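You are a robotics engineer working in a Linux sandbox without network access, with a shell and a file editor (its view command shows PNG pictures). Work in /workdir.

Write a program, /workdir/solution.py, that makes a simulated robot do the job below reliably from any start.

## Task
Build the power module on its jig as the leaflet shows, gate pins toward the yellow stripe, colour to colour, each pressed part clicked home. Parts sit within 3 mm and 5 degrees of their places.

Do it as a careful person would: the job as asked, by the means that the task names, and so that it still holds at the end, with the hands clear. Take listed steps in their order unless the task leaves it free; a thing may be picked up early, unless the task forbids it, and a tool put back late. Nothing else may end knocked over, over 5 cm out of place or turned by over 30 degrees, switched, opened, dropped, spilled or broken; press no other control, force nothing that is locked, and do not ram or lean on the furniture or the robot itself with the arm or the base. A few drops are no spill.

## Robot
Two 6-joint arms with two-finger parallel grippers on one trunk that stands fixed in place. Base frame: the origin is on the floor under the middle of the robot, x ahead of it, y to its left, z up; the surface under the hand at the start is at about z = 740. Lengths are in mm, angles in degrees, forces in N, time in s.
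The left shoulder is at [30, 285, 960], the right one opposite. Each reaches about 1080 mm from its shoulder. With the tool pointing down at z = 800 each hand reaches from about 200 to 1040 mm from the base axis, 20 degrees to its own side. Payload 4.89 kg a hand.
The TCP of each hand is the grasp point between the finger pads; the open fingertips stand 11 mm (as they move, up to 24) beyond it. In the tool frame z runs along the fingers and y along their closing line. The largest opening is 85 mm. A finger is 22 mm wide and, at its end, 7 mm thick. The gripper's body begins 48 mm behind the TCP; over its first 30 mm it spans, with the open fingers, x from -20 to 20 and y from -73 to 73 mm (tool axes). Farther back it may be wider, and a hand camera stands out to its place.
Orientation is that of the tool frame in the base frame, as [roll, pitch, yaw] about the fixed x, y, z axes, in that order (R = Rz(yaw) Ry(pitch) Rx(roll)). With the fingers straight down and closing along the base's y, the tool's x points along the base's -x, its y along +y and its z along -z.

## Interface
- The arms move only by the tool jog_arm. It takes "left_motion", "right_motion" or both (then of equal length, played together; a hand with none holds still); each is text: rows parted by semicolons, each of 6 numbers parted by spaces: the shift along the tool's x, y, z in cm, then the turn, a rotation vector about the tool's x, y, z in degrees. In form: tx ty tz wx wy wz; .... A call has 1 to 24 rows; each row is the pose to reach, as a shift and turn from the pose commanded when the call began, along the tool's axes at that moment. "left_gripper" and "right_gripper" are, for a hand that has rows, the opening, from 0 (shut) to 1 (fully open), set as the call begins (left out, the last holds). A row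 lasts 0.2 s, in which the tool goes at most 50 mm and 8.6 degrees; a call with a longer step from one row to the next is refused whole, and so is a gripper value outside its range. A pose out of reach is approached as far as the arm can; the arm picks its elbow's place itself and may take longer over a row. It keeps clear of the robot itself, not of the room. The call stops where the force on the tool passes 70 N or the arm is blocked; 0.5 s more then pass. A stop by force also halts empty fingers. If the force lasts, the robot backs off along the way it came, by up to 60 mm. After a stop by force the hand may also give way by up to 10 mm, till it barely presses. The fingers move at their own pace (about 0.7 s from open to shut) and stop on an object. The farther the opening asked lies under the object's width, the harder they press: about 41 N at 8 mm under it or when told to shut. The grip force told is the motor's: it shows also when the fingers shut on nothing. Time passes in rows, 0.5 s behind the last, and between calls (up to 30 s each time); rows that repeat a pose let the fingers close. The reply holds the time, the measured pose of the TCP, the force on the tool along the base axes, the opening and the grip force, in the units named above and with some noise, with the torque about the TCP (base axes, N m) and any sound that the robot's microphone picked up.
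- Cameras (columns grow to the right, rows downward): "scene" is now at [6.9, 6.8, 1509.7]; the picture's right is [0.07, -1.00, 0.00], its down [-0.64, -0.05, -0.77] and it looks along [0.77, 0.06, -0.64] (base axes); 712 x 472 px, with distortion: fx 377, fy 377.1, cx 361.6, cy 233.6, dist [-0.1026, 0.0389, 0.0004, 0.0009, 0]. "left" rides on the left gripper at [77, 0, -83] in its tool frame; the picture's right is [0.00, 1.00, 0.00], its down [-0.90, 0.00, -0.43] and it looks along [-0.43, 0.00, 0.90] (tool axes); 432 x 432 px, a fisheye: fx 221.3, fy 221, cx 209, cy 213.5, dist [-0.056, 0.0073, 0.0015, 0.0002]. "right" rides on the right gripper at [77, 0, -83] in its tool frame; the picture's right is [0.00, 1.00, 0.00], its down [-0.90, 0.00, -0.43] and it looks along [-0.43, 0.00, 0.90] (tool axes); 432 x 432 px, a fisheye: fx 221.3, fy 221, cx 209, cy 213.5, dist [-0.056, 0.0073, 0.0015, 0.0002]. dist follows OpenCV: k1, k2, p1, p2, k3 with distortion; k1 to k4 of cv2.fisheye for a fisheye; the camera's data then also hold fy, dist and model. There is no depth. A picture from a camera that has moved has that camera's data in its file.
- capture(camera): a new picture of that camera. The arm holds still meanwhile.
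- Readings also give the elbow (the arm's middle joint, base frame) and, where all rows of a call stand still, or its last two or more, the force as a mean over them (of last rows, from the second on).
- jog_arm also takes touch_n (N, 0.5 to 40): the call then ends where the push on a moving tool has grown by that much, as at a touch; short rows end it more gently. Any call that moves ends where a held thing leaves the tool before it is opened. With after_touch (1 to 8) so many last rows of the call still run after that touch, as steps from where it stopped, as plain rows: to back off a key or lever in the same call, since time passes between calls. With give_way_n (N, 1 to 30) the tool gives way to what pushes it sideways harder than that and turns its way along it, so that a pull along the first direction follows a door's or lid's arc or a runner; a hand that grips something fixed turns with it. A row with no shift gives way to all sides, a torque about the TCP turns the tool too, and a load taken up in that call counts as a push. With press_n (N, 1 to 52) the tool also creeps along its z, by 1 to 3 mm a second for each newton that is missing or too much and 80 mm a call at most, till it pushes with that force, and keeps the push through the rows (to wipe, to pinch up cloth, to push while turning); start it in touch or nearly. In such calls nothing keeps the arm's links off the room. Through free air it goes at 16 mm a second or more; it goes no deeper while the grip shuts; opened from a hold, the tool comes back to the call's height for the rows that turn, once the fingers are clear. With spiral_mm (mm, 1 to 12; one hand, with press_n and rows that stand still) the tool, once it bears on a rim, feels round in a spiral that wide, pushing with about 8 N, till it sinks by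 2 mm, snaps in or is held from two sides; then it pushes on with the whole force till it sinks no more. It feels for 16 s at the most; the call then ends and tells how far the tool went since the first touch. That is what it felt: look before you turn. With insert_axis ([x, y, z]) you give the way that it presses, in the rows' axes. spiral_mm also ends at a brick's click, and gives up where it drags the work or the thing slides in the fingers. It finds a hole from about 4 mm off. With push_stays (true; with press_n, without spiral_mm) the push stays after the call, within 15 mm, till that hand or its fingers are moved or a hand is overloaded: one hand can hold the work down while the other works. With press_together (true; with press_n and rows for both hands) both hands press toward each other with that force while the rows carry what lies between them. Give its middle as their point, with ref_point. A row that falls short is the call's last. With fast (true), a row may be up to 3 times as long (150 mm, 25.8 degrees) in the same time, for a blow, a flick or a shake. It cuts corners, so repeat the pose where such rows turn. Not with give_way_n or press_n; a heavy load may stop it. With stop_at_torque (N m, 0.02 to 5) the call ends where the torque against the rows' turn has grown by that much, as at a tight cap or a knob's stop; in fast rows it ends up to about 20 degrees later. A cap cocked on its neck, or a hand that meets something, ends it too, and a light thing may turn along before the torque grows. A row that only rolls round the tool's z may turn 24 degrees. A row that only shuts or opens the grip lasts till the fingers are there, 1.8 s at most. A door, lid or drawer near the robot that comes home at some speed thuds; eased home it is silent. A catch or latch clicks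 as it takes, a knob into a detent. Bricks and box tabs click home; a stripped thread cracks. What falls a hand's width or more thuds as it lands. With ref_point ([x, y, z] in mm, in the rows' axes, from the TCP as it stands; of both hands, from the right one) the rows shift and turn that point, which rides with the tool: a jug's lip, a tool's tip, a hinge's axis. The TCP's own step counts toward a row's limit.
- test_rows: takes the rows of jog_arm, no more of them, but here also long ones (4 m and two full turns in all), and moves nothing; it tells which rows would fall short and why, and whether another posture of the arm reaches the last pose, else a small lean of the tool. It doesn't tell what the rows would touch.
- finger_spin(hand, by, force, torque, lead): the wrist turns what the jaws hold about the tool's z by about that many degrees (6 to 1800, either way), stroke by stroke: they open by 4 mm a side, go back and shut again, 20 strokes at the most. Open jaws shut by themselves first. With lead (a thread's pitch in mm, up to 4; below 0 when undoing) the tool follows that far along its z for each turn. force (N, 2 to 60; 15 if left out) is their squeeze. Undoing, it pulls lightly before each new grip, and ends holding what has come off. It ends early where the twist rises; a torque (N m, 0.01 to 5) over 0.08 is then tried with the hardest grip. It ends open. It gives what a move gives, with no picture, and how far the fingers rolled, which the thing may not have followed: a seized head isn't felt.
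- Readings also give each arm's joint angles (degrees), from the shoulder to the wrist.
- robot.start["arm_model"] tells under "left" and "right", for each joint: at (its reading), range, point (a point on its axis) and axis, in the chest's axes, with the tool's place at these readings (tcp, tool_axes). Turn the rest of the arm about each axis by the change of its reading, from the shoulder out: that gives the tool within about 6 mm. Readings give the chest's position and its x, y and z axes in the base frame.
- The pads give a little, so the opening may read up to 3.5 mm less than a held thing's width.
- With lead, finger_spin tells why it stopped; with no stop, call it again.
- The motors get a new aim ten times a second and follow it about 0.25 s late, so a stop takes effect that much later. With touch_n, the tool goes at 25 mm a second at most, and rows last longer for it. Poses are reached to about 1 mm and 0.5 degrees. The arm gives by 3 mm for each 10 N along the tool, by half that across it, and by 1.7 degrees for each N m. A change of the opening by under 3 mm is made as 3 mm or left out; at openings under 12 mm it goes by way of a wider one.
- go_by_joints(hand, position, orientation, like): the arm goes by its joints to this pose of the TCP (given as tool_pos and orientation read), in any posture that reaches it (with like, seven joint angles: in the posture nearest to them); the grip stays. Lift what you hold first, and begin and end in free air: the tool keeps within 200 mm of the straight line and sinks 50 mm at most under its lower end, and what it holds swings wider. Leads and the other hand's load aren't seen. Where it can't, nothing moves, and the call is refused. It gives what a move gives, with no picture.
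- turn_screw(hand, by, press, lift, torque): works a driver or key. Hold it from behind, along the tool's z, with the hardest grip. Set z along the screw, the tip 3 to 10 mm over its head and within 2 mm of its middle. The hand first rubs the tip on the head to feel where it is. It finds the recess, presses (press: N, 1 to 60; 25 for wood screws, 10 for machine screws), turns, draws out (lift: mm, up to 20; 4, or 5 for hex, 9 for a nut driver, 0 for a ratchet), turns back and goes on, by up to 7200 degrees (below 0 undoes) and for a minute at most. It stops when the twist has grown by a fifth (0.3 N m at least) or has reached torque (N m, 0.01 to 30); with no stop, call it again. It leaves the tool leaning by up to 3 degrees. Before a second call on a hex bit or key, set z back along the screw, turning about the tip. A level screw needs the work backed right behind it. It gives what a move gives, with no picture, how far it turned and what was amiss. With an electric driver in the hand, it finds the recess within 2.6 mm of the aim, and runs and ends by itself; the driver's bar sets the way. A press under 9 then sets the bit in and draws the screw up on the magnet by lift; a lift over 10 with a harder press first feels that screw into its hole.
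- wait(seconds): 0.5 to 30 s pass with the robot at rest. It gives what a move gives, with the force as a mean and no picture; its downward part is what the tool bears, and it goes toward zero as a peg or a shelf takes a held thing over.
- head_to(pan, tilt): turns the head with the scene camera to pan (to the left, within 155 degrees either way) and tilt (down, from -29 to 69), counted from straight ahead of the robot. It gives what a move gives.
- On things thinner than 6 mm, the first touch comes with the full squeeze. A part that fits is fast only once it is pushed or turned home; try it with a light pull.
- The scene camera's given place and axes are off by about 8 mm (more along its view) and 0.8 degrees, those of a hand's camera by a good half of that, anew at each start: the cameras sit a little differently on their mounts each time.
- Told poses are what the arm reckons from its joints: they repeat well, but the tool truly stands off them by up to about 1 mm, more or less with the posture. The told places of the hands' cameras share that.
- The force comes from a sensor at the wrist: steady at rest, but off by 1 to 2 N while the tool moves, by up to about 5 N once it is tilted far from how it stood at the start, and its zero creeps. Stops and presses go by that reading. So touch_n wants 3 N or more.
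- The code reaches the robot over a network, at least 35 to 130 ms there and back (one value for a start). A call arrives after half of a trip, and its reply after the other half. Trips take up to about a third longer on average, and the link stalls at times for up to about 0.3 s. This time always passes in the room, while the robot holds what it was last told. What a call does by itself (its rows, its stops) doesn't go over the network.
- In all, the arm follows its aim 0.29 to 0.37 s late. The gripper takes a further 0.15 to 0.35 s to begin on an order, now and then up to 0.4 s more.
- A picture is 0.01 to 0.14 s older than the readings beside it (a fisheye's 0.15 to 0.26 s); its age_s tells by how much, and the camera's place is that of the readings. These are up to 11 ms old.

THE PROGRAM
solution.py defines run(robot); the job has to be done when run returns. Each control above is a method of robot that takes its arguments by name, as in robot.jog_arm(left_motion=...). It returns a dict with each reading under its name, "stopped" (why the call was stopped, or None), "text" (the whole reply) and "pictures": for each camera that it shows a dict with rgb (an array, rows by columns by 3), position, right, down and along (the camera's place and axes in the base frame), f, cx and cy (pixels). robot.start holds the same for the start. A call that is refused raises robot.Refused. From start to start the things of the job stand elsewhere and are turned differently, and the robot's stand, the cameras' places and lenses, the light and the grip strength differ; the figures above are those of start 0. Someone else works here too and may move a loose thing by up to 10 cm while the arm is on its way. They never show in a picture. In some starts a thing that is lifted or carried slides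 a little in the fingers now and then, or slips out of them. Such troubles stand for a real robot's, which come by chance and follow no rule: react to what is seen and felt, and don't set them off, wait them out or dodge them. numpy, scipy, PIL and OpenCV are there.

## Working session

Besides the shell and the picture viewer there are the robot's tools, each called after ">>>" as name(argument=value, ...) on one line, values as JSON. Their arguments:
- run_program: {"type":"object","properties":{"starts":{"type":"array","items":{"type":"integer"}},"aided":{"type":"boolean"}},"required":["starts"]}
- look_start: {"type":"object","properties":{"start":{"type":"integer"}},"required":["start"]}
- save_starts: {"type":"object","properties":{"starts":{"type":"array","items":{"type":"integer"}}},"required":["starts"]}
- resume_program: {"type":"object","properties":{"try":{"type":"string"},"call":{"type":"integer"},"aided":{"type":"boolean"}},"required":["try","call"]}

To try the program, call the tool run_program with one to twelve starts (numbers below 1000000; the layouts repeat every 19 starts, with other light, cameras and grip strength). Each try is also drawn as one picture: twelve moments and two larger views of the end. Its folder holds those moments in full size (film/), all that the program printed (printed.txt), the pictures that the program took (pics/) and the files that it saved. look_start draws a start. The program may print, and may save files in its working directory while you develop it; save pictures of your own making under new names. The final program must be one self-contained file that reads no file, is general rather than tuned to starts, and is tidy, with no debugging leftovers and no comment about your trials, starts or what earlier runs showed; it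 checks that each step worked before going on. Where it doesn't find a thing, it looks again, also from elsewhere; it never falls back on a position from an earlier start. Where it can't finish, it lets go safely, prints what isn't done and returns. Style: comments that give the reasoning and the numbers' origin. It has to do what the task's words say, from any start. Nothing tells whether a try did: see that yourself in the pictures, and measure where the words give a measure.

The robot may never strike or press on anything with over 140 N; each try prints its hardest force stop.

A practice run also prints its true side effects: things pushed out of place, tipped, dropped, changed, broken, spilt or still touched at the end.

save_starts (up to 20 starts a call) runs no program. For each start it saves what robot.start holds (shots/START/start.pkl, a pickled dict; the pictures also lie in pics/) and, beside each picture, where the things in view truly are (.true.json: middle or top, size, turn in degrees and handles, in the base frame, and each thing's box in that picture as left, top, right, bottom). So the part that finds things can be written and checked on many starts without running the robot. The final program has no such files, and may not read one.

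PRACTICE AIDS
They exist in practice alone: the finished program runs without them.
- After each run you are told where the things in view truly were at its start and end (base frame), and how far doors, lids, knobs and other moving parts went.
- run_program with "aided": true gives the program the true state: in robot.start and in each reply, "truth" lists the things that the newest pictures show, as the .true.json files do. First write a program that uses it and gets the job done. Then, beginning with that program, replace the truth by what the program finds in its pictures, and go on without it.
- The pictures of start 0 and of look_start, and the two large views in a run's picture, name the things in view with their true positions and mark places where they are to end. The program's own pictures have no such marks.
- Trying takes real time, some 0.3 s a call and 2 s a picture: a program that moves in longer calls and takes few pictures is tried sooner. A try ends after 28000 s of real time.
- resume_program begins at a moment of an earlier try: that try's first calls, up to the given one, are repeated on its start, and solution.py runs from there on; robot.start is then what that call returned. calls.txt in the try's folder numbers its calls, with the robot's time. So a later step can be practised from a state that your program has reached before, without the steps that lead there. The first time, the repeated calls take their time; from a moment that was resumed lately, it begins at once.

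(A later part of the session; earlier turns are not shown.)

>>> run_program(starts=[7,9,10,11,12,14,15,16,18,19,20,22])

```text
start 7: the program ran to its end; ended at 296 s after 146 calls; force stops 0; side effects: pm bush2 is still touched; picture: runs/016_start7/film.png
truly, at the start (base frame, mm): module baseplate middle [943.0, 335.0, 754.0], turned -92.0 degrees; case frame middle [780.0, 362.0, 749.0], turned 81.0 degrees; die substrate middle [647.0, 469.0, 758.0], turned -175.0 degrees; die substrate middle [941.0, 180.0, 758.0], turned -65.0 degrees; die substrate middle [915.0, 75.0, 758.0], turned -5.0 degrees; corner bushing middle [752.0, 185.0, 747.0], turned 68.0 degrees; corner bushing middle [946.0, 19.0, 747.0], turned -102.0 degrees; corner bushing middle [699.0, -18.0, 747.0], turned 111.0 degrees; corner bushing middle [675.0, -229.0, 747.0], turned 35.0 degrees; gate pin header middle [856.0, -277.0, 743.0], turned 56.0 degrees; gate pin header middle [703.0, 103.0, 743.0], turned 129.0 degrees; gate pin header middle [851.0, -122.0, 743.0], turned -73.0 degrees; red supply terminal middle [694.0, -100.0, 759.0], turned -117.0 degrees; blue supply terminal middle [851.0, -199.0, 759.0], turned -126.0 degrees; module lid middle [957.0, -199.0, 755.0], turned -121.0 degrees; orange lug cover middle [894.0, -64.0, 745.0], turned -25.0 degrees
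truly, at the end (base frame, mm): module baseplate middle [820.0, 50.0, 760.0], turned 90.0 degrees; case frame middle [820.0, 50.0, 770.0], turned -90.0 degrees; die substrate middle [647.0, 469.0, 758.0], turned -175.0 degrees; die substrate middle [941.0, 180.0, 758.0], turned -65.0 degrees; die substrate middle [915.0, 75.0, 758.0], turned -5.0 degrees; corner bushing middle [752.0, 185.0, 747.0], turned 68.0 degrees; corner bushing middle [836.0, 138.0, 772.0], turned -38.0 degrees; corner bushing middle [698.0, -17.0, 811.0], turned 110.0 degrees; corner bushing middle [675.0, -229.0, 747.0], turned 35.0 degrees; gate pin header middle [856.0, -277.0, 743.0], turned 56.0 degrees; gate pin header middle [703.0, 103.0, 743.0], turned 129.0 degrees; gate pin header middle [851.0, -122.0, 743.0], turned -73.0 degrees; red supply terminal middle [694.0, -100.0, 759.0], turned -117.0 degrees; blue supply terminal middle [851.0, -199.0, 759.0], turned -126.0 degrees; module lid middle [957.0, -199.0, 755.0], turned -121.0 degrees; orange lug cover middle [894.0, -64.0, 745.0], turned -25.0 degrees
the left arm has no clear way
FAILED 3 the left arm stopped on its way: out of reach
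CRASH Traceback (most recent call last):
  File "solution.py", line 1689, in run
    try: _inner(_REC)
         ~~~~~~^^^^^^
  File "solution.py", line 1656, in run
    b.hover(hand, b.scene.module[0].middle, 200); b.look(hand)
    ~~~~~~~^^^^^^^^^^^^^^^^^^^^^^^^^^^^^^^^^^^^^
  File "solution.py", line 1376, in hover
    self.use(hand)
    ~~~~~~~~^^^^^^
  File "solution.py", line 1368, in use
    self.park(other)
    ~~~~~~~~~^^^^^^^
  File "solution.py", line 1362, in park
    hand.travel(rest, self.scene.obstacles())
    ~~~~~~~~~~~^^^^^^^^^^^^^^^^^^^^^^^^^^^^^^
  File "solution.py", line 882, in travel
    raise Setback('the %s arm has no clear way' % self.side)
<run_path>.Setback: the left arm has no clear way

start 9: the program ran to its end; ended at 809 s after 463 calls; force stops 0; side effects: none; picture: runs/016_start9/film.png
truly, at the start (base frame, mm): module baseplate middle [928.0, 373.0, 754.0], turned -61.0 degrees; case frame middle [760.0, 313.0, 749.0], turned -80.0 degrees; die substrate middle [669.0, 277.0, 758.0], turned 15.0 degrees; die substrate middle [930.0, 521.0, 758.0], turned -161.0 degrees; die substrate middle [734.0, 82.0, 758.0], turned 14.0 degrees; corner bushing middle [699.0, -38.0, 747.0], turned 131.0 degrees; corner bushing middle [652.0, 404.0, 747.0], turned 89.0 degrees; corner bushing middle [861.0, 222.0, 747.0], turned -105.0 degrees; corner bushing middle [639.0, 9.0, 747.0], turned 89.0 degrees; gate pin header middle [660.0, 194.0, 743.0], turned 51.0 degrees; gate pin header middle [1045.0, -216.0, 743.0], turned -7.0 degrees; gate pin header middle [703.0, 24.0, 743.0], turned -92.0 degrees; red supply terminal middle [660.0, -113.0, 759.0], turned -78.0 degrees; blue supply terminal middle [800.0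, -79.0, 759.0], turned -74.0 degrees; module lid middle [926.0, -215.0, 755.0], turned -92.0 degrees; orange lug cover middle [862.0, -155.0, 745.0], turned -162.0 degrees
truly, at the end (base frame, mm): module baseplate middle [820.0, 50.0, 760.0], turned 90.0 degrees; case frame middle [821.0, 50.0, 770.0], turned -90.0 degrees; die substrate middle [825.0, 8.0, 781.0], turned -90.0 degrees; die substrate middle [825.0, 92.0, 781.0], turned -90.0 degrees; die substrate middle [825.0, 50.0, 781.0], turned -90.0 degrees; corner bushing middle [837.0, 138.0, 772.0], turned 144.0 degrees; corner bushing middle [805.0, 138.0, 772.0], turned 177.0 degrees; corner bushing middle [837.0, -38.0, 772.0], turned 164.0 degrees; corner bushing middle [805.0, -38.0, 772.0], turned 145.0 degrees; gate pin header middle [798.0, 92.0, 782.0], turned 90.0 degrees; gate pin header middle [1045.0, -216.0, 743.0], turned -7.0 degrees; gate pin header middle [798.0, 50.0, 782.0], turned -90.0 degrees; red supply terminal middle [825.0, 118.0, 788.0], turned 90.0 degrees; blue supply terminal middle [825.0, -18.0, 788.0], turned 91.0 degrees; module lid middle [926.0, -215.0, 755.0], turned -92.0 degrees; orange lug cover middle [862.0, -155.0, 745.0], turned -162.0 degrees
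the header slipped out of the fingers
no way was found to take the header
no way was found to take the header
no way was found to take the header
no way was found to take the header
no way was found to take the header
no way was found to take the header
no way was found to take the header
no way was found to take the header
no way was found to take the header
no way was found to take the header
no way was found to take the header
no way was found to take the header
FAILED 13 gave up

start 10: the program ran to its end; ended at 719 s after 383 calls; force stops 0; side effects: none; picture: runs/016_start10/film.png
truly, at the start (base frame, mm): module baseplate middle [957.0, 349.0, 754.0], turned -97.0 degrees; case frame middle [858.0, 353.0, 749.0], turned -84.0 degrees; die substrate middle [687.0, 439.0, 758.0], turned 47.0 degrees; die substrate middle [697.0, 368.0, 758.0], turned -115.0 degrees; die substrate middle [740.0, 254.0, 758.0], turned 2.0 degrees; corner bushing middle [676.0, 257.0, 747.0], turned 178.0 degrees; corner bushing middle [751.0, 103.0, 747.0], turned 49.0 degrees; corner bushing middle [798.0, 105.0, 747.0], turned 36.0 degrees; corner bushing middle [831.0, -290.0, 747.0], turned 33.0 degrees; gate pin header middle [961.0, 102.0, 743.0], turned -75.0 degrees; gate pin header middle [948.0, -419.0, 743.0], turned 169.0 degrees; gate pin header middle [786.0, 9.0, 743.0], turned 62.0 degrees; red supply terminal middle [940.0, -95.0, 759.0], turned -78.0 degrees; blue supply terminal middle [879.0, -162.0, 759.0], turned -112.0 degrees; module lid middle [1007.0, -254.0, 755.0], turned -101.0 degrees; orange lug cover middle [936.0, -166.0, 745.0], turned -20.0 degrees
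truly, at the end (base frame, mm): module baseplate middle [870.0, 50.0, 760.0], turned 90.0 degrees; case frame middle [870.0, 50.0, 770.0], turned -90.0 degrees; die substrate middle [875.0, 50.0, 781.0], turned -90.0 degrees; die substrate middle [875.0, 93.0, 782.0], turned -90.0 degrees; die substrate middle [876.0, 9.0, 782.0], turned -90.0 degrees; corner bushing middle [886.0, 138.0, 772.0], turned 5.0 degrees; corner bushing middle [854.0, 138.0, 772.0], turned -59.0 degrees; corner bushing middle [887.0, -38.0, 772.0], turned 32.0 degrees; corner bushing middle [855.0, -38.0, 772.0], turned -177.0 degrees; gate pin header middle [961.0, 102.0, 743.0], turned -75.0 degrees; gate pin header middle [948.0, -419.0, 743.0], turned 169.0 degrees; gate pin header middle [786.0, 9.0, 743.0], turned 62.0 degrees; red supply terminal middle [940.0, -95.0, 759.0], turned -78.0 degrees; blue supply terminal middle [879.0, -162.0, 759.0], turned -112.0 degrees; module lid middle [1007.0, -254.0, 755.0], turned -101.0 degrees; orange lug cover middle [936.0, -166.0, 745.0], turned -20.0 degrees
the fingers did not close on the bushing as they should
the left arm stopped on its way: out of reach
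the left arm stopped on its way: out of reach
the left arm stopped on its way: out of reach
the left arm stopped on its way: out of reach
the left arm stopped on its way: out of reach
the left arm stopped on its way: out of reach
the left arm stopped on its way: out of reach
the left arm stopped on its way: out of reach
the left arm stopped on its way: out of reach
the left arm stopped on its way: out of reach
the left arm stopped on its way: out of reach
the left arm stopped on its way: out of reach
FAILED 8 gave up
CRASH Traceback (most recent call last):
  File "solution.py", line 1689, in run
    try: _inner(_REC)
         ~~~~~~^^^^^^
  File "solution.py", line 1656, in run
    b.hover(hand, b.scene.module[0].middle, 200); b.look(hand)
    ~~~~~~~^^^^^^^^^^^^^^^^^^^^^^^^^^^^^^^^^^^^^
  File "solution.py", line 1376, in hover
    self.use(hand)
    ~~~~~~~~^^^^^^
  File "solution.py", line 1368, in use
    self.park(other)
    ~~~~~~~~~^^^^^^^
  File "solution.py", line 1362, in park
    hand.travel(rest, self.scene.obstacles())
    ~~~~~~~~~~~^^^^^^^^^^^^^^^^^^^^^^^^^^^^^^
  File "solution.py", line 882, in travel
    raise Setback('the %s arm has no clear way' % self.side)
<run_path>.Setback: the left arm has no clear way

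start 11: the program ran to its end; ended at 1286 s after 678 calls; force stops 0; side effects: none; picture: runs/016_start11/film.png
truly, at the start (base frame, mm): module baseplate middle [902.0, 272.0, 754.0], turned -106.0 degrees; case frame middle [785.0, 228.0, 749.0], turned -89.0 degrees; die substrate middle [682.0, 82.0, 758.0], turned 39.0 degrees; die substrate middle [686.0, 251.0, 758.0], turned 142.0 degrees; die substrate middle [879.0, 456.0, 758.0], turned 78.0 degrees; corner bushing middle [737.0, -59.0, 747.0], turned 153.0 degrees; corner bushing middle [928.0, -129.0, 747.0], turned 171.0 degrees; corner bushing middle [744.0, -10.0, 747.0], turned -47.0 degrees; corner bushing middle [840.0, -302.0, 747.0], turned -95.0 degrees; gate pin header middle [817.0, -233.0, 743.0], turned -143.0 degrees; gate pin header middle [682.0, -403.0, 743.0], turned -22.0 degrees; gate pin header middle [769.0, -247.0, 743.0], turned -39.0 degrees; red supply terminal middle [736.0, -120.0, 759.0], turned -90.0 degrees; blue supply terminal middle [762.0, -184.0, 759.0], turned -89.0 degrees; module lid middle [907.0, -295.0, 755.0], turned -107.0 degrees; orange lug cover middle [990.0, -249.0, 745.0], turned 2.0 degrees
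truly, at the end (base frame, mm): case frame middle [820.0, -1.0, 770.0], turned -90.0 degrees; corner bushing middle [836.0, -89.0, 772.0], turned -54.0 degrees; corner bushing middle [804.0, 87.0, 772.0], turned 37.0 degrees; corner bushing middle [804.0, -89.0, 772.0], turned 104.0 degrees; corner bushing middle [836.0, 87.0, 772.0], turned -149.0 degrees; gate pin header middle [797.0, -43.0, 782.0], turned -90.0 degrees; gate pin header middle [797.0, -1.0, 782.0], turned -90.0 degrees; gate pin header middle [797.0, 41.0, 782.0], turned -90.0 degrees; red supply terminal middle [824.0, 67.0, 788.0], turned -90.0 degrees; blue supply terminal middle [824.0, -69.0, 788.0], turned 90.0 degrees; module lid middle [826.0, -1.0, 782.0], turned -90.0 degrees; orange lug cover middle [834.0, 41.0, 795.0], turned 90.0 degrees; green lug cover middle [834.0, -1.0, 795.0], turned -90.0 degrees; yellow lug cover middle [835.0, -43.0, 795.0], turned -90.0 degrees; shorting bar middle [797.0, -1.0, 794.0], turned 90.0 degrees
the substrate slipped out of the fingers

start 12: the program ran to its end; ended at 883 s after 467 calls; force stops 0; side effects: none; picture: runs/016_start12/film.png
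truly, at the start (base frame, mm): module baseplate middle [971.0, 393.0, 754.0], turned -103.0 degrees; case frame middle [842.0, 417.0, 749.0], turned -90.0 degrees; die substrate middle [751.0, 403.0, 758.0], turned 114.0 degrees; die substrate middle [914.0, 563.0, 758.0], turned 136.0 degrees; die substrate middle [776.0, 248.0, 758.0], turned -127.0 degrees; corner bushing middle [729.0, 326.0, 747.0], turned 130.0 degrees; corner bushing middle [681.0, 473.0, 747.0], turned -101.0 degrees; corner bushing middle [704.0, -140.0, 747.0], turned -173.0 degrees; gate pin header middle [839.0, -188.0, 743.0], turned -6.0 degrees; gate pin header middle [665.0, -30.0, 743.0], turned 102.0 degrees; gate pin header middle [722.0, -238.0, 743.0], turned 138.0 degrees; red supply terminal middle [880.0, -62.0, 759.0], turned -71.0 degrees; blue supply terminal middle [792.0, -61.0, 759.0], turned -84.0 degrees; module lid middle [982.0, -152.0, 755.0], turned -76.0 degrees; orange lug cover middle [849.0, -262.0, 745.0], turned 62.0 degrees; green lug cover middle [803.0, -97.0, 745.0], turned 97.0 degrees
truly, at the end (base frame, mm): module baseplate middle [870.0, 150.0, 760.0], turned 90.0 degrees; case frame middle [870.0, 150.0, 770.0], turned -90.0 degrees; die substrate middle [874.0, 108.0, 781.0], turned -90.0 degrees; die substrate middle [874.0, 192.0, 781.0], turned -90.0 degrees; die substrate middle [874.0, 150.0, 781.0], turned -90.0 degrees; corner bushing middle [886.0, 62.0, 772.0], turned 164.0 degrees; corner bushing middle [886.0, 238.0, 772.0], turned -126.0 degrees; corner bushing middle [854.0, 238.0, 772.0], turned 36.0 degrees; corner bushing middle [854.0, 62.0, 772.0], turned -20.0 degrees; gate pin header middle [847.0, 192.0, 782.0], turned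 -90.0 degrees; gate pin header middle [665.0, -30.0, 743.0], turned 102.0 degrees; gate pin header middle [847.0, 150.0, 782.0], turned -91.0 degrees; red supply terminal middle [874.0, 218.0, 788.0], turned 91.0 degrees; blue supply terminal middle [874.0, 82.0, 788.0], turned 89.0 degrees; module lid middle [982.0, -152.0, 755.0], turned -76.0 degrees; orange lug cover middle [849.0, -262.0, 745.0], turned 62.0 degrees
no way was found to take the header
no way was found to take the header
no way was found to take the header
no way was found to take the header
no way was found to take the header
no way was found to take the header
no way was found to take the header
no way was found to take the header
no way was found to take the header
no way was found to take the header
no way was found to take the header
no way was found to take the header
FAILED 13 gave up

start 14: the program ran to its end; ended at 1332 s after 682 calls; force stops 0; side effects: none; picture: runs/016_start14/film.png
truly, at the start (base frame, mm): module baseplate middle [917.0, 386.0, 754.0], turned -76.0 degrees; case frame middle [794.0, 334.0, 749.0], turned -88.0 degrees; die substrate middle [697.0, 235.0, 758.0], turned 86.0 degrees; die substrate middle [692.0, 312.0, 758.0], turned 32.0 degrees; die substrate middle [727.0, -17.0, 758.0], turned 123.0 degrees; corner bushing middle [653.0, 183.0, 747.0], turned -162.0 degrees; corner bushing middle [933.0, 171.0, 747.0], turned -38.0 degrees; corner bushing middle [739.0, 145.0, 747.0], turned 61.0 degrees; corner bushing middle [665.0, 94.0, 747.0], turned -111.0 degrees; gate pin header middle [766.0, -448.0, 743.0], turned 109.0 degrees; gate pin header middle [835.0, -358.0, 743.0], turned 59.0 degrees; gate pin header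 middle [863.0, -213.0, 743.0], turned -87.0 degrees; red supply terminal middle [751.0, -166.0, 759.0], turned -126.0 degrees; blue supply terminal middle [867.0, -248.0, 759.0], turned -120.0 degrees; module lid middle [939.0, -233.0, 755.0], turned -89.0 degrees; orange lug cover middle [961.0, -140.0, 745.0], turned 79.0 degrees
truly, at the end (base frame, mm): case frame middle [820.0, 49.0, 770.0], turned -90.0 degrees; corner bushing middle [804.0, 137.0, 772.0], turned 15.0 degrees; corner bushing middle [804.0, -39.0, 772.0], turned -2.0 degrees; corner bushing middle [836.0, -39.0, 772.0], turned 32.0 degrees; corner bushing middle [836.0, 137.0, 772.0], turned 40.0 degrees; gate pin header middle [797.0, 91.0, 782.0], turned 90.0 degrees; gate pin header middle [797.0, 7.0, 782.0], turned -90.0 degrees; gate pin header middle [797.0, 49.0, 782.0], turned -89.0 degrees; red supply terminal middle [824.0, 117.0, 788.0], turned 90.0 degrees; blue supply terminal middle [824.0, -19.0, 788.0], turned 90.0 degrees; module lid middle [826.0, 49.0, 782.0], turned -90.0 degrees; orange lug cover middle [834.0, 91.0, 795.0], turned -90.0 degrees; green lug cover middle [834.0, 49.0, 795.0], turned -90.0 degrees; yellow lug cover middle [834.0, 7.0, 795.0], turned -90.0 degrees; shorting bar middle [797.0, 49.0, 794.0], turned -90.0 degrees
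the bushing does not lie as it seemed to

start 15: the program ran to its end; ended at 878 s after 468 calls; force stops 0; side effects: none; picture: runs/016_start15/film.png
truly, at the start (base frame, mm): module baseplate middle [935.0, 269.0, 754.0], turned -90.0 degrees; case frame middle [802.0, 231.0, 749.0], turned 45.0 degrees; die substrate middle [659.0, 190.0, 758.0], turned 78.0 degrees; die substrate middle [895.0, 52.0, 758.0], turned 0.0 degrees; die substrate middle [714.0, 391.0, 758.0], turned -31.0 degrees; corner bushing middle [789.0, 90.0, 747.0], turned 128.0 degrees; corner bushing middle [704.0, 63.0, 747.0], turned 59.0 degrees; corner bushing middle [906.0, -208.0, 747.0], turned 142.0 degrees; corner bushing middle [683.0, -383.0, 747.0], turned -162.0 degrees; gate pin header middle [743.0, -88.0, 743.0], turned -38.0 degrees; gate pin header middle [662.0, -198.0, 743.0], turned 123.0 degrees; gate pin header middle [633.0, -337.0, 743.0], turned -21.0 degrees; red supply terminal middle [890.0, -133.0, 759.0], turned -117.0 degrees; blue supply terminal middle [665.0, -247.0, 759.0], turned -123.0 degrees; module lid middle [837.0, -348.0, 755.0], turned -111.0 degrees; orange lug cover middle [743.0, -431.0, 745.0], turned 137.0 degrees
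truly, at the end (base frame, mm): module baseplate middle [820.0, -50.0, 760.0], turned 90.0 degrees; case frame middle [820.0, -50.0, 770.0], turned -90.0 degrees; die substrate middle [825.0, -92.0, 781.0], turned -90.0 degrees; die substrate middle [825.0, -50.0, 781.0], turned -90.0 degrees; die substrate middle [825.0, -8.0, 782.0], turned -90.0 degrees; corner bushing middle [836.0, 38.0, 772.0], turned 118.0 degrees; corner bushing middle [804.0, -138.0, 772.0], turned 16.0 degrees; corner bushing middle [836.0, -138.0, 772.0], turned 171.0 degrees; corner bushing middle [804.0, 38.0, 772.0], turned 87.0 degrees; gate pin header middle [743.0, -88.0, 743.0], turned -38.0 degrees; gate pin header middle [797.0, -8.0, 782.0], turned -90.0 degrees; gate pin header middle [797.0, -50.0, 782.0], turned -90.0 degrees; red supply terminal middle [824.0, 18.0, 788.0], turned 91.0 degrees; blue supply terminal middle [825.0, -118.0, 788.0], turned 89.0 degrees; module lid middle [837.0, -348.0, 755.0], turned -111.0 degrees; orange lug cover middle [743.0, -431.0, 745.0], turned 137.0 degrees
the header does not lie as it seemed to
no way was found to take the header
no way was found to take the header
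no way was found to take the header
no way was found to take the header
no way was found to take the header
no way was found to take the header
no way was found to take the header
no way was found to take the header
no way was found to take the header
no way was found to take the header
no way was found to take the header
no way was found to take the header
FAILED 13 gave up

start 16: the program ran to its end; ended at 1413 s after 750 calls; force stops 0; side effects: none; picture: runs/016_start16/film.png
truly, at the start (base frame, mm): module baseplate middle [922.0, 350.0, 754.0], turned -77.0 degrees; case frame middle [811.0, 402.0, 749.0], turned 90.0 degrees; die substrate middle [657.0, 424.0, 758.0], turned -173.0 degrees; die substrate middle [729.0, 604.0, 758.0], turned 17.0 degrees; die substrate middle [715.0, 325.0, 758.0], turned 36.0 degrees; corner bushing middle [680.0, -27.0, 747.0], turned -118.0 degrees; corner bushing middle [690.0, 266.0, 747.0], turned 79.0 degrees; gate pin header middle [771.0, -195.0, 743.0], turned 155.0 degrees; gate pin header middle [946.0, -4.0, 743.0], turned -77.0 degrees; gate pin header middle [894.0, -255.0, 743.0], turned 69.0 degrees; red supply terminal middle [658.0, 31.0, 759.0], turned -99.0 degrees; blue supply terminal middle [738.0, -60.0, 759.0], turned -74.0 degrees; module lid middle [924.0, -128.0, 755.0], turned -94.0 degrees; orange lug cover middle [925.0, 130.0, 745.0], turned 47.0 degrees; green lug cover middle [708.0, -344.0, 745.0], turned -62.0 degrees; yellow lug cover middle [867.0, -41.0, 745.0], turned 180.0 degrees
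truly, at the end (base frame, mm): case frame middle [820.0, 149.0, 770.0], turned -90.0 degrees; corner bushing middle [804.0, 237.0, 772.0], turned 35.0 degrees; corner bushing middle [804.0, 61.0, 772.0], turned 92.0 degrees; corner bushing middle [836.0, 61.0, 772.0], turned -53.0 degrees; corner bushing middle [836.0, 237.0, 772.0], turned -178.0 degrees; gate pin header middle [797.0, 149.0, 782.0], turned -90.0 degrees; gate pin header middle [797.0, 191.0, 782.0], turned 90.0 degrees; gate pin header middle [797.0, 107.0, 782.0], turned -90.0 degrees; red supply terminal middle [825.0, 217.0, 788.0], turned 90.0 degrees; blue supply terminal middle [825.0, 81.0, 788.0], turned 90.0 degrees; module lid middle [826.0, 149.0, 782.0], turned -90.0 degrees; orange lug cover middle [835.0, 191.0, 795.0], turned -89.0 degrees; green lug cover middle [835.0, 149.0, 795.0], turned -89.0 degrees; yellow lug cover middle [835.0, 107.0, 795.0], turned -90.0 degrees; shorting bar middle [797.0, 149.0, 794.0], turned -89.0 degrees
the bushing slipped out of the fingers
the header slipped out of the fingers

start 18: the program ran to its end; ended at 666 s after 361 calls; force stops 0; side effects: none; picture: runs/016_start18/film.png
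truly, at the start (base frame, mm): module baseplate middle [982.0, 324.0, 754.0], turned -80.0 degrees; case frame middle [884.0, 387.0, 749.0], turned -88.0 degrees; die substrate middle [822.0, 227.0, 758.0], turned 166.0 degrees; die substrate middle [731.0, 198.0, 758.0], turned 140.0 degrees; die substrate middle [728.0, 275.0, 758.0], turned -126.0 degrees; corner bushing middle [811.0, 416.0, 747.0], turned 12.0 degrees; corner bushing middle [712.0, 32.0, 747.0], turned 126.0 degrees; corner bushing middle [778.0, 85.0, 747.0], turned -110.0 degrees; gate pin header middle [736.0, 104.0, 743.0], turned -51.0 degrees; gate pin header middle [810.0, -236.0, 743.0], turned 177.0 degrees; gate pin header middle [767.0, -222.0, 743.0], turned 93.0 degrees; red supply terminal middle [724.0, -100.0, 759.0], turned -54.0 degrees; blue supply terminal middle [825.0, -79.0, 759.0], turned -70.0 degrees; module lid middle [894.0, -188.0, 755.0], turned -84.0 degrees; orange lug cover middle [799.0, -292.0, 745.0], turned -71.0 degrees; green lug cover middle [703.0, -310.0, 745.0], turned 64.0 degrees
truly, at the end (base frame, mm): module baseplate middle [870.0, 50.0, 760.0], turned 90.0 degrees; case frame middle [871.0, 50.0, 770.0], turned -90.0 degrees; die substrate middle [876.0, 49.0, 782.0], turned -90.0 degrees; die substrate middle [875.0, 7.0, 782.0], turned -90.0 degrees; die substrate middle [875.0, 92.0, 782.0], turned -90.0 degrees; corner bushing middle [887.0, 138.0, 772.0], turned -174.0 degrees; corner bushing middle [887.0, -38.0, 772.0], turned 64.0 degrees; corner bushing middle [855.0, -38.0, 772.0], turned 66.0 degrees; corner bushing middle [855.0, 138.0, 772.0], turned -25.0 degrees; gate pin header middle [736.0, 104.0, 743.0], turned -51.0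 degrees; gate pin header middle [810.0, -236.0, 743.0], turned 177.0 degrees; gate pin header middle [767.0, -222.0, 743.0], turned 93.0 degrees; red supply terminal middle [724.0, -100.0, 759.0], turned -54.0 degrees; blue supply terminal middle [825.0, -79.0, 759.0], turned -70.0 degrees; module lid middle [894.0, -188.0, 755.0], turned -84.0 degrees; orange lug cover middle [799.0, -292.0, 745.0], turned -71.0 degrees
the substrate is no longer where it was
the left arm has no clear way
the left arm has no clear way
the left arm has no clear way
the left arm has no clear way
the left arm has no clear way
the left arm has no clear way
the left arm has no clear way
the left arm has no clear way
the left arm has no clear way
the left arm has no clear way
the left arm has no clear way
the left arm has no clear way
FAILED 9 gave up
CRASH Traceback (most recent call last):
  File "solution.py", line 1689, in run
    try: _inner(_REC)
         ~~~~~~^^^^^^
  File "solution.py", line 1656, in run
    b.hover(hand, b.scene.module[0].middle, 200); b.look(hand)
    ~~~~~~~^^^^^^^^^^^^^^^^^^^^^^^^^^^^^^^^^^^^^
  File "solution.py", line 1376, in hover
    self.use(hand)
    ~~~~~~~~^^^^^^
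  File "solution.py", line 1368, in use
    self.park(other)
    ~~~~~~~~~^^^^^^^
  File "solution.py", line 1362, in park
    hand.travel(rest, self.scene.obstacles())
    ~~~~~~~~~~~^^^^^^^^^^^^^^^^^^^^^^^^^^^^^^
  File "solution.py", line 882, in travel
    raise Setback('the %s arm has no clear way' % self.side)
<run_path>.Setback: the left arm has no clear way

start 19: the program ran to its end; ended at 1152 s after 586 calls; force stops 0; side effects: none; picture: runs/016_start19/film.png
truly, at the start (base frame, mm): module baseplate middle [913.0, 290.0, 754.0], turned -87.0 degrees; case frame middle [813.0, 197.0, 749.0], turned 96.0 degrees; die substrate middle [683.0, 438.0, 758.0], turned 170.0 degrees; die substrate middle [722.0, 284.0, 758.0], turned -38.0 degrees; die substrate middle [668.0, -7.0, 758.0], turned 166.0 degrees; corner bushing middle [751.0, -63.0, 747.0], turned -153.0 degrees; corner bushing middle [686.0, -175.0, 747.0], turned -27.0 degrees; gate pin header middle [935.0, -116.0, 743.0], turned 177.0 degrees; gate pin header middle [627.0, -441.0, 743.0], turned -7.0 degrees; gate pin header middle [880.0, -478.0, 743.0], turned 52.0 degrees; red supply terminal middle [789.0, -199.0, 759.0], turned -102.0 degrees; blue supply terminal middle [698.0, -300.0, 759.0], turned -75.0 degrees; module lid middle [890.0, -351.0, 755.0], turned -126.0 degrees; orange lug cover middle [690.0, -240.0, 745.0], turned -156.0 degrees; green lug cover middle [907.0, -163.0, 745.0], turned 105.0 degrees; yellow lug cover middle [871.0, -250.0, 745.0], turned 134.0 degrees
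truly, at the end (base frame, mm): module baseplate middle [911.0, 290.0, 754.0], turned -89.0 degrees; case frame middle [813.0, 197.0, 749.0], turned 96.0 degrees; die substrate middle [683.0, 438.0, 758.0], turned 170.0 degrees; die substrate middle [722.0, 284.0, 758.0], turned -38.0 degrees; die substrate middle [668.0, -7.0, 758.0], turned 166.0 degrees; corner bushing middle [751.0, -63.0, 747.0], turned -153.0 degrees; corner bushing middle [686.0, -175.0, 747.0], turned -27.0 degrees; corner bushing middle [976.0, 1.0, 747.0], turned 111.0 degrees; corner bushing middle [978.0, -259.0, 747.0], turned 71.0 degrees; gate pin header middle [935.0, -116.0, 743.0], turned 177.0 degrees; gate pin header middle [627.0, -441.0, 743.0], turned -7.0 degrees; gate pin header middle [880.0, -478.0, 743.0], turned 52.0 degrees; red supply terminal middle [789.0, -199.0, 759.0], turned -102.0 degrees; blue supply terminal middle [698.0, -300.0, 759.0], turned -75.0 degrees; module lid middle [890.0, -351.0, 755.0], turned -126.0 degrees; orange lug cover middle [690.0, -240.0, 745.0], turned -156.0 degrees
the baseplate slipped out of the fingers
a baseplate is nowhere to be seen
a baseplate is nowhere to be seen
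a baseplate is nowhere to be seen
a baseplate is nowhere to be seen
a baseplate is nowhere to be seen
a baseplate is nowhere to be seen
a baseplate is nowhere to be seen
a baseplate is nowhere to be seen
a baseplate is nowhere to be seen
a baseplate is nowhere to be seen
a baseplate is nowhere to be seen
FAILED 0 gave up

start 20: the program ran to its end; ended at 1245 s after 660 calls; force stops 0; side effects: none; picture: runs/016_start20/film.png
truly, at the start (base frame, mm): module baseplate middle [917.0, 311.0, 754.0], turned -88.0 degrees; case frame middle [750.0, 203.0, 749.0], turned 17.0 degrees; die substrate middle [727.0, 382.0, 758.0], turned -105.0 degrees; die substrate middle [659.0, 38.0, 758.0], turned -171.0 degrees; die substrate middle [806.0, 343.0, 758.0], turned 29.0 degrees; corner bushing middle [887.0, 117.0, 747.0], turned -163.0 degrees; corner bushing middle [733.0, -104.0, 747.0], turned 78.0 degrees; corner bushing middle [707.0, 102.0, 747.0], turned -56.0 degrees; gate pin header middle [868.0, -224.0, 743.0], turned 13.0 degrees; gate pin header middle [689.0, -251.0, 743.0], turned 149.0 degrees; gate pin header middle [685.0, -144.0, 743.0], turned 42.0 degrees; red supply terminal middle [635.0, -101.0, 759.0], turned -104.0 degrees; blue supply terminal middle [858.0, -180.0, 759.0], turned -115.0 degrees; module lid middle [871.0, -328.0, 755.0], turned -91.0 degrees; orange lug cover middle [758.0, -153.0, 745.0], turned 6.0 degrees; green lug cover middle [897.0, -148.0, 745.0], turned 14.0 degrees
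truly, at the end (base frame, mm): case frame middle [820.0, -1.0, 770.0], turned -90.0 degrees; corner bushing middle [836.0, -89.0, 772.0], turned 135.0 degrees; corner bushing middle [804.0, 87.0, 772.0], turned -44.0 degrees; corner bushing middle [836.0, 87.0, 772.0], turned -13.0 degrees; corner bushing middle [804.0, -89.0, 772.0], turned -159.0 degrees; gate pin header middle [797.0, -43.0, 782.0], turned -90.0 degrees; gate pin header middle [797.0, -1.0, 782.0], turned 90.0 degrees; gate pin header middle [797.0, 41.0, 782.0], turned -90.0 degrees; red supply terminal middle [824.0, 67.0, 788.0], turned 91.0 degrees; blue supply terminal middle [825.0, -69.0, 788.0], turned -90.0 degrees; module lid middle [826.0, -1.0, 782.0], turned -90.0 degrees; orange lug cover middle [834.0, 41.0, 795.0], turned -90.0 degrees; green lug cover middle [834.0, -1.0, 795.0], turned -90.0 degrees; yellow lug cover middle [835.0, -43.0, 795.0], turned 90.0 degrees; shorting bar middle [797.0, -1.0, 794.0], turned -90.0 degrees
the header is no longer where it was
the header slipped out of the fingers

start 22: the program ran to its end; ended at 1451 s after 759 calls; force stops 0; side effects: none; picture: runs/016_start22/film.png
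truly, at the start (base frame, mm): module baseplate middle [917.0, 354.0, 754.0], turned -89.0 degrees; case frame middle [728.0, 331.0, 749.0], turned 101.0 degrees; die substrate middle [938.0, 144.0, 758.0], turned -152.0 degrees; die substrate middle [649.0, 489.0, 758.0], turned 151.0 degrees; die substrate middle [735.0, 180.0, 758.0], turned 1.0 degrees; corner bushing middle [824.0, 266.0, 747.0], turned -93.0 degrees; corner bushing middle [723.0, -124.0, 747.0], turned -98.0 degrees; corner bushing middle [624.0, 215.0, 747.0], turned 168.0 degrees; gate pin header middle [947.0, 27.0, 743.0], turned 150.0 degrees; gate pin header middle [789.0, -120.0, 743.0], turned 128.0 degrees; gate pin header middle [964.0, -62.0, 743.0], turned 175.0 degrees; red supply terminal middle [861.0, -119.0, 759.0], turned -128.0 degrees; blue supply terminal middle [887.0, -150.0, 759.0], turned -92.0 degrees; module lid middle [943.0, -193.0, 755.0], turned -97.0 degrees; orange lug cover middle [664.0, -215.0, 745.0], turned 66.0 degrees; green lug cover middle [639.0, -321.0, 745.0], turned -122.0 degrees
truly, at the end (base frame, mm): case frame middle [821.0, 50.0, 770.0], turned -90.0 degrees; corner bushing middle [805.0, 138.0, 772.0], turned 21.0 degrees; corner bushing middle [837.0, -38.0, 772.0], turned 23.0 degrees; corner bushing middle [837.0, 138.0, 772.0], turned 89.0 degrees; corner bushing middle [805.0, -38.0, 772.0], turned 139.0 degrees; gate pin header middle [798.0, 50.0, 782.0], turned -90.0 degrees; gate pin header middle [798.0, 92.0, 782.0], turned -90.0 degrees; gate pin header middle [798.0, 8.0, 782.0], turned -90.0 degrees; red supply terminal middle [825.0, 118.0, 788.0], turned 90.0 degrees; blue supply terminal middle [825.0, -18.0, 788.0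], turned -90.0 degrees; module lid middle [827.0, 50.0, 782.0], turned -90.0 degrees; orange lug cover middle [835.0, 92.0, 795.0], turned -90.0 degrees; green lug cover middle [835.0, 50.0, 795.0], turned 90.0 degrees; yellow lug cover middle [835.0, 8.0, 795.0], turned -89.0 degrees; shorting bar middle [798.0, 50.0, 794.0], turned 90.0 degrees
the shorting bar slipped out of the fingers
```

```bash
cd /workdir; ls; ls src dev; wc -l src/*.py; ls runs | tail -20
```

```text
dev
pics
runs
shots
solution.py
src
start0
dev:
arm0.py
ba.py
base.py
build.sh
cal.pkl
d.sh
ex1.py
ex2.py
ex3.py
ex4.py
kin.py
lib.py
m1.py
m2.py
m3.py
meas.py
recorder.py
replay.py
snap.py
sv.py
tools.py

src:
a_head.py
b_parts.py
c_vision.py
d_room.py
e_arm.py
f_calibration.py
g_scene.py
h_plan.py
i_job.py
   86 src/a_head.py
  205 src/b_parts.py
  365 src/c_vision.py
   53 src/d_room.py
  209 src/e_arm.py
   62 src/f_calibration.py
  161 src/g_scene.py
  187 src/h_plan.py
  302 src/i_job.py
 1630 total
012_start2
012_start4
013_start2
013_start5
014_start2
014_start4
015_start2
015_start4
016_start10
016_start11
016_start12
016_start14
016_start15
016_start16
016_start18
016_start19
016_start20
016_start22
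016_start7
016_start9
```

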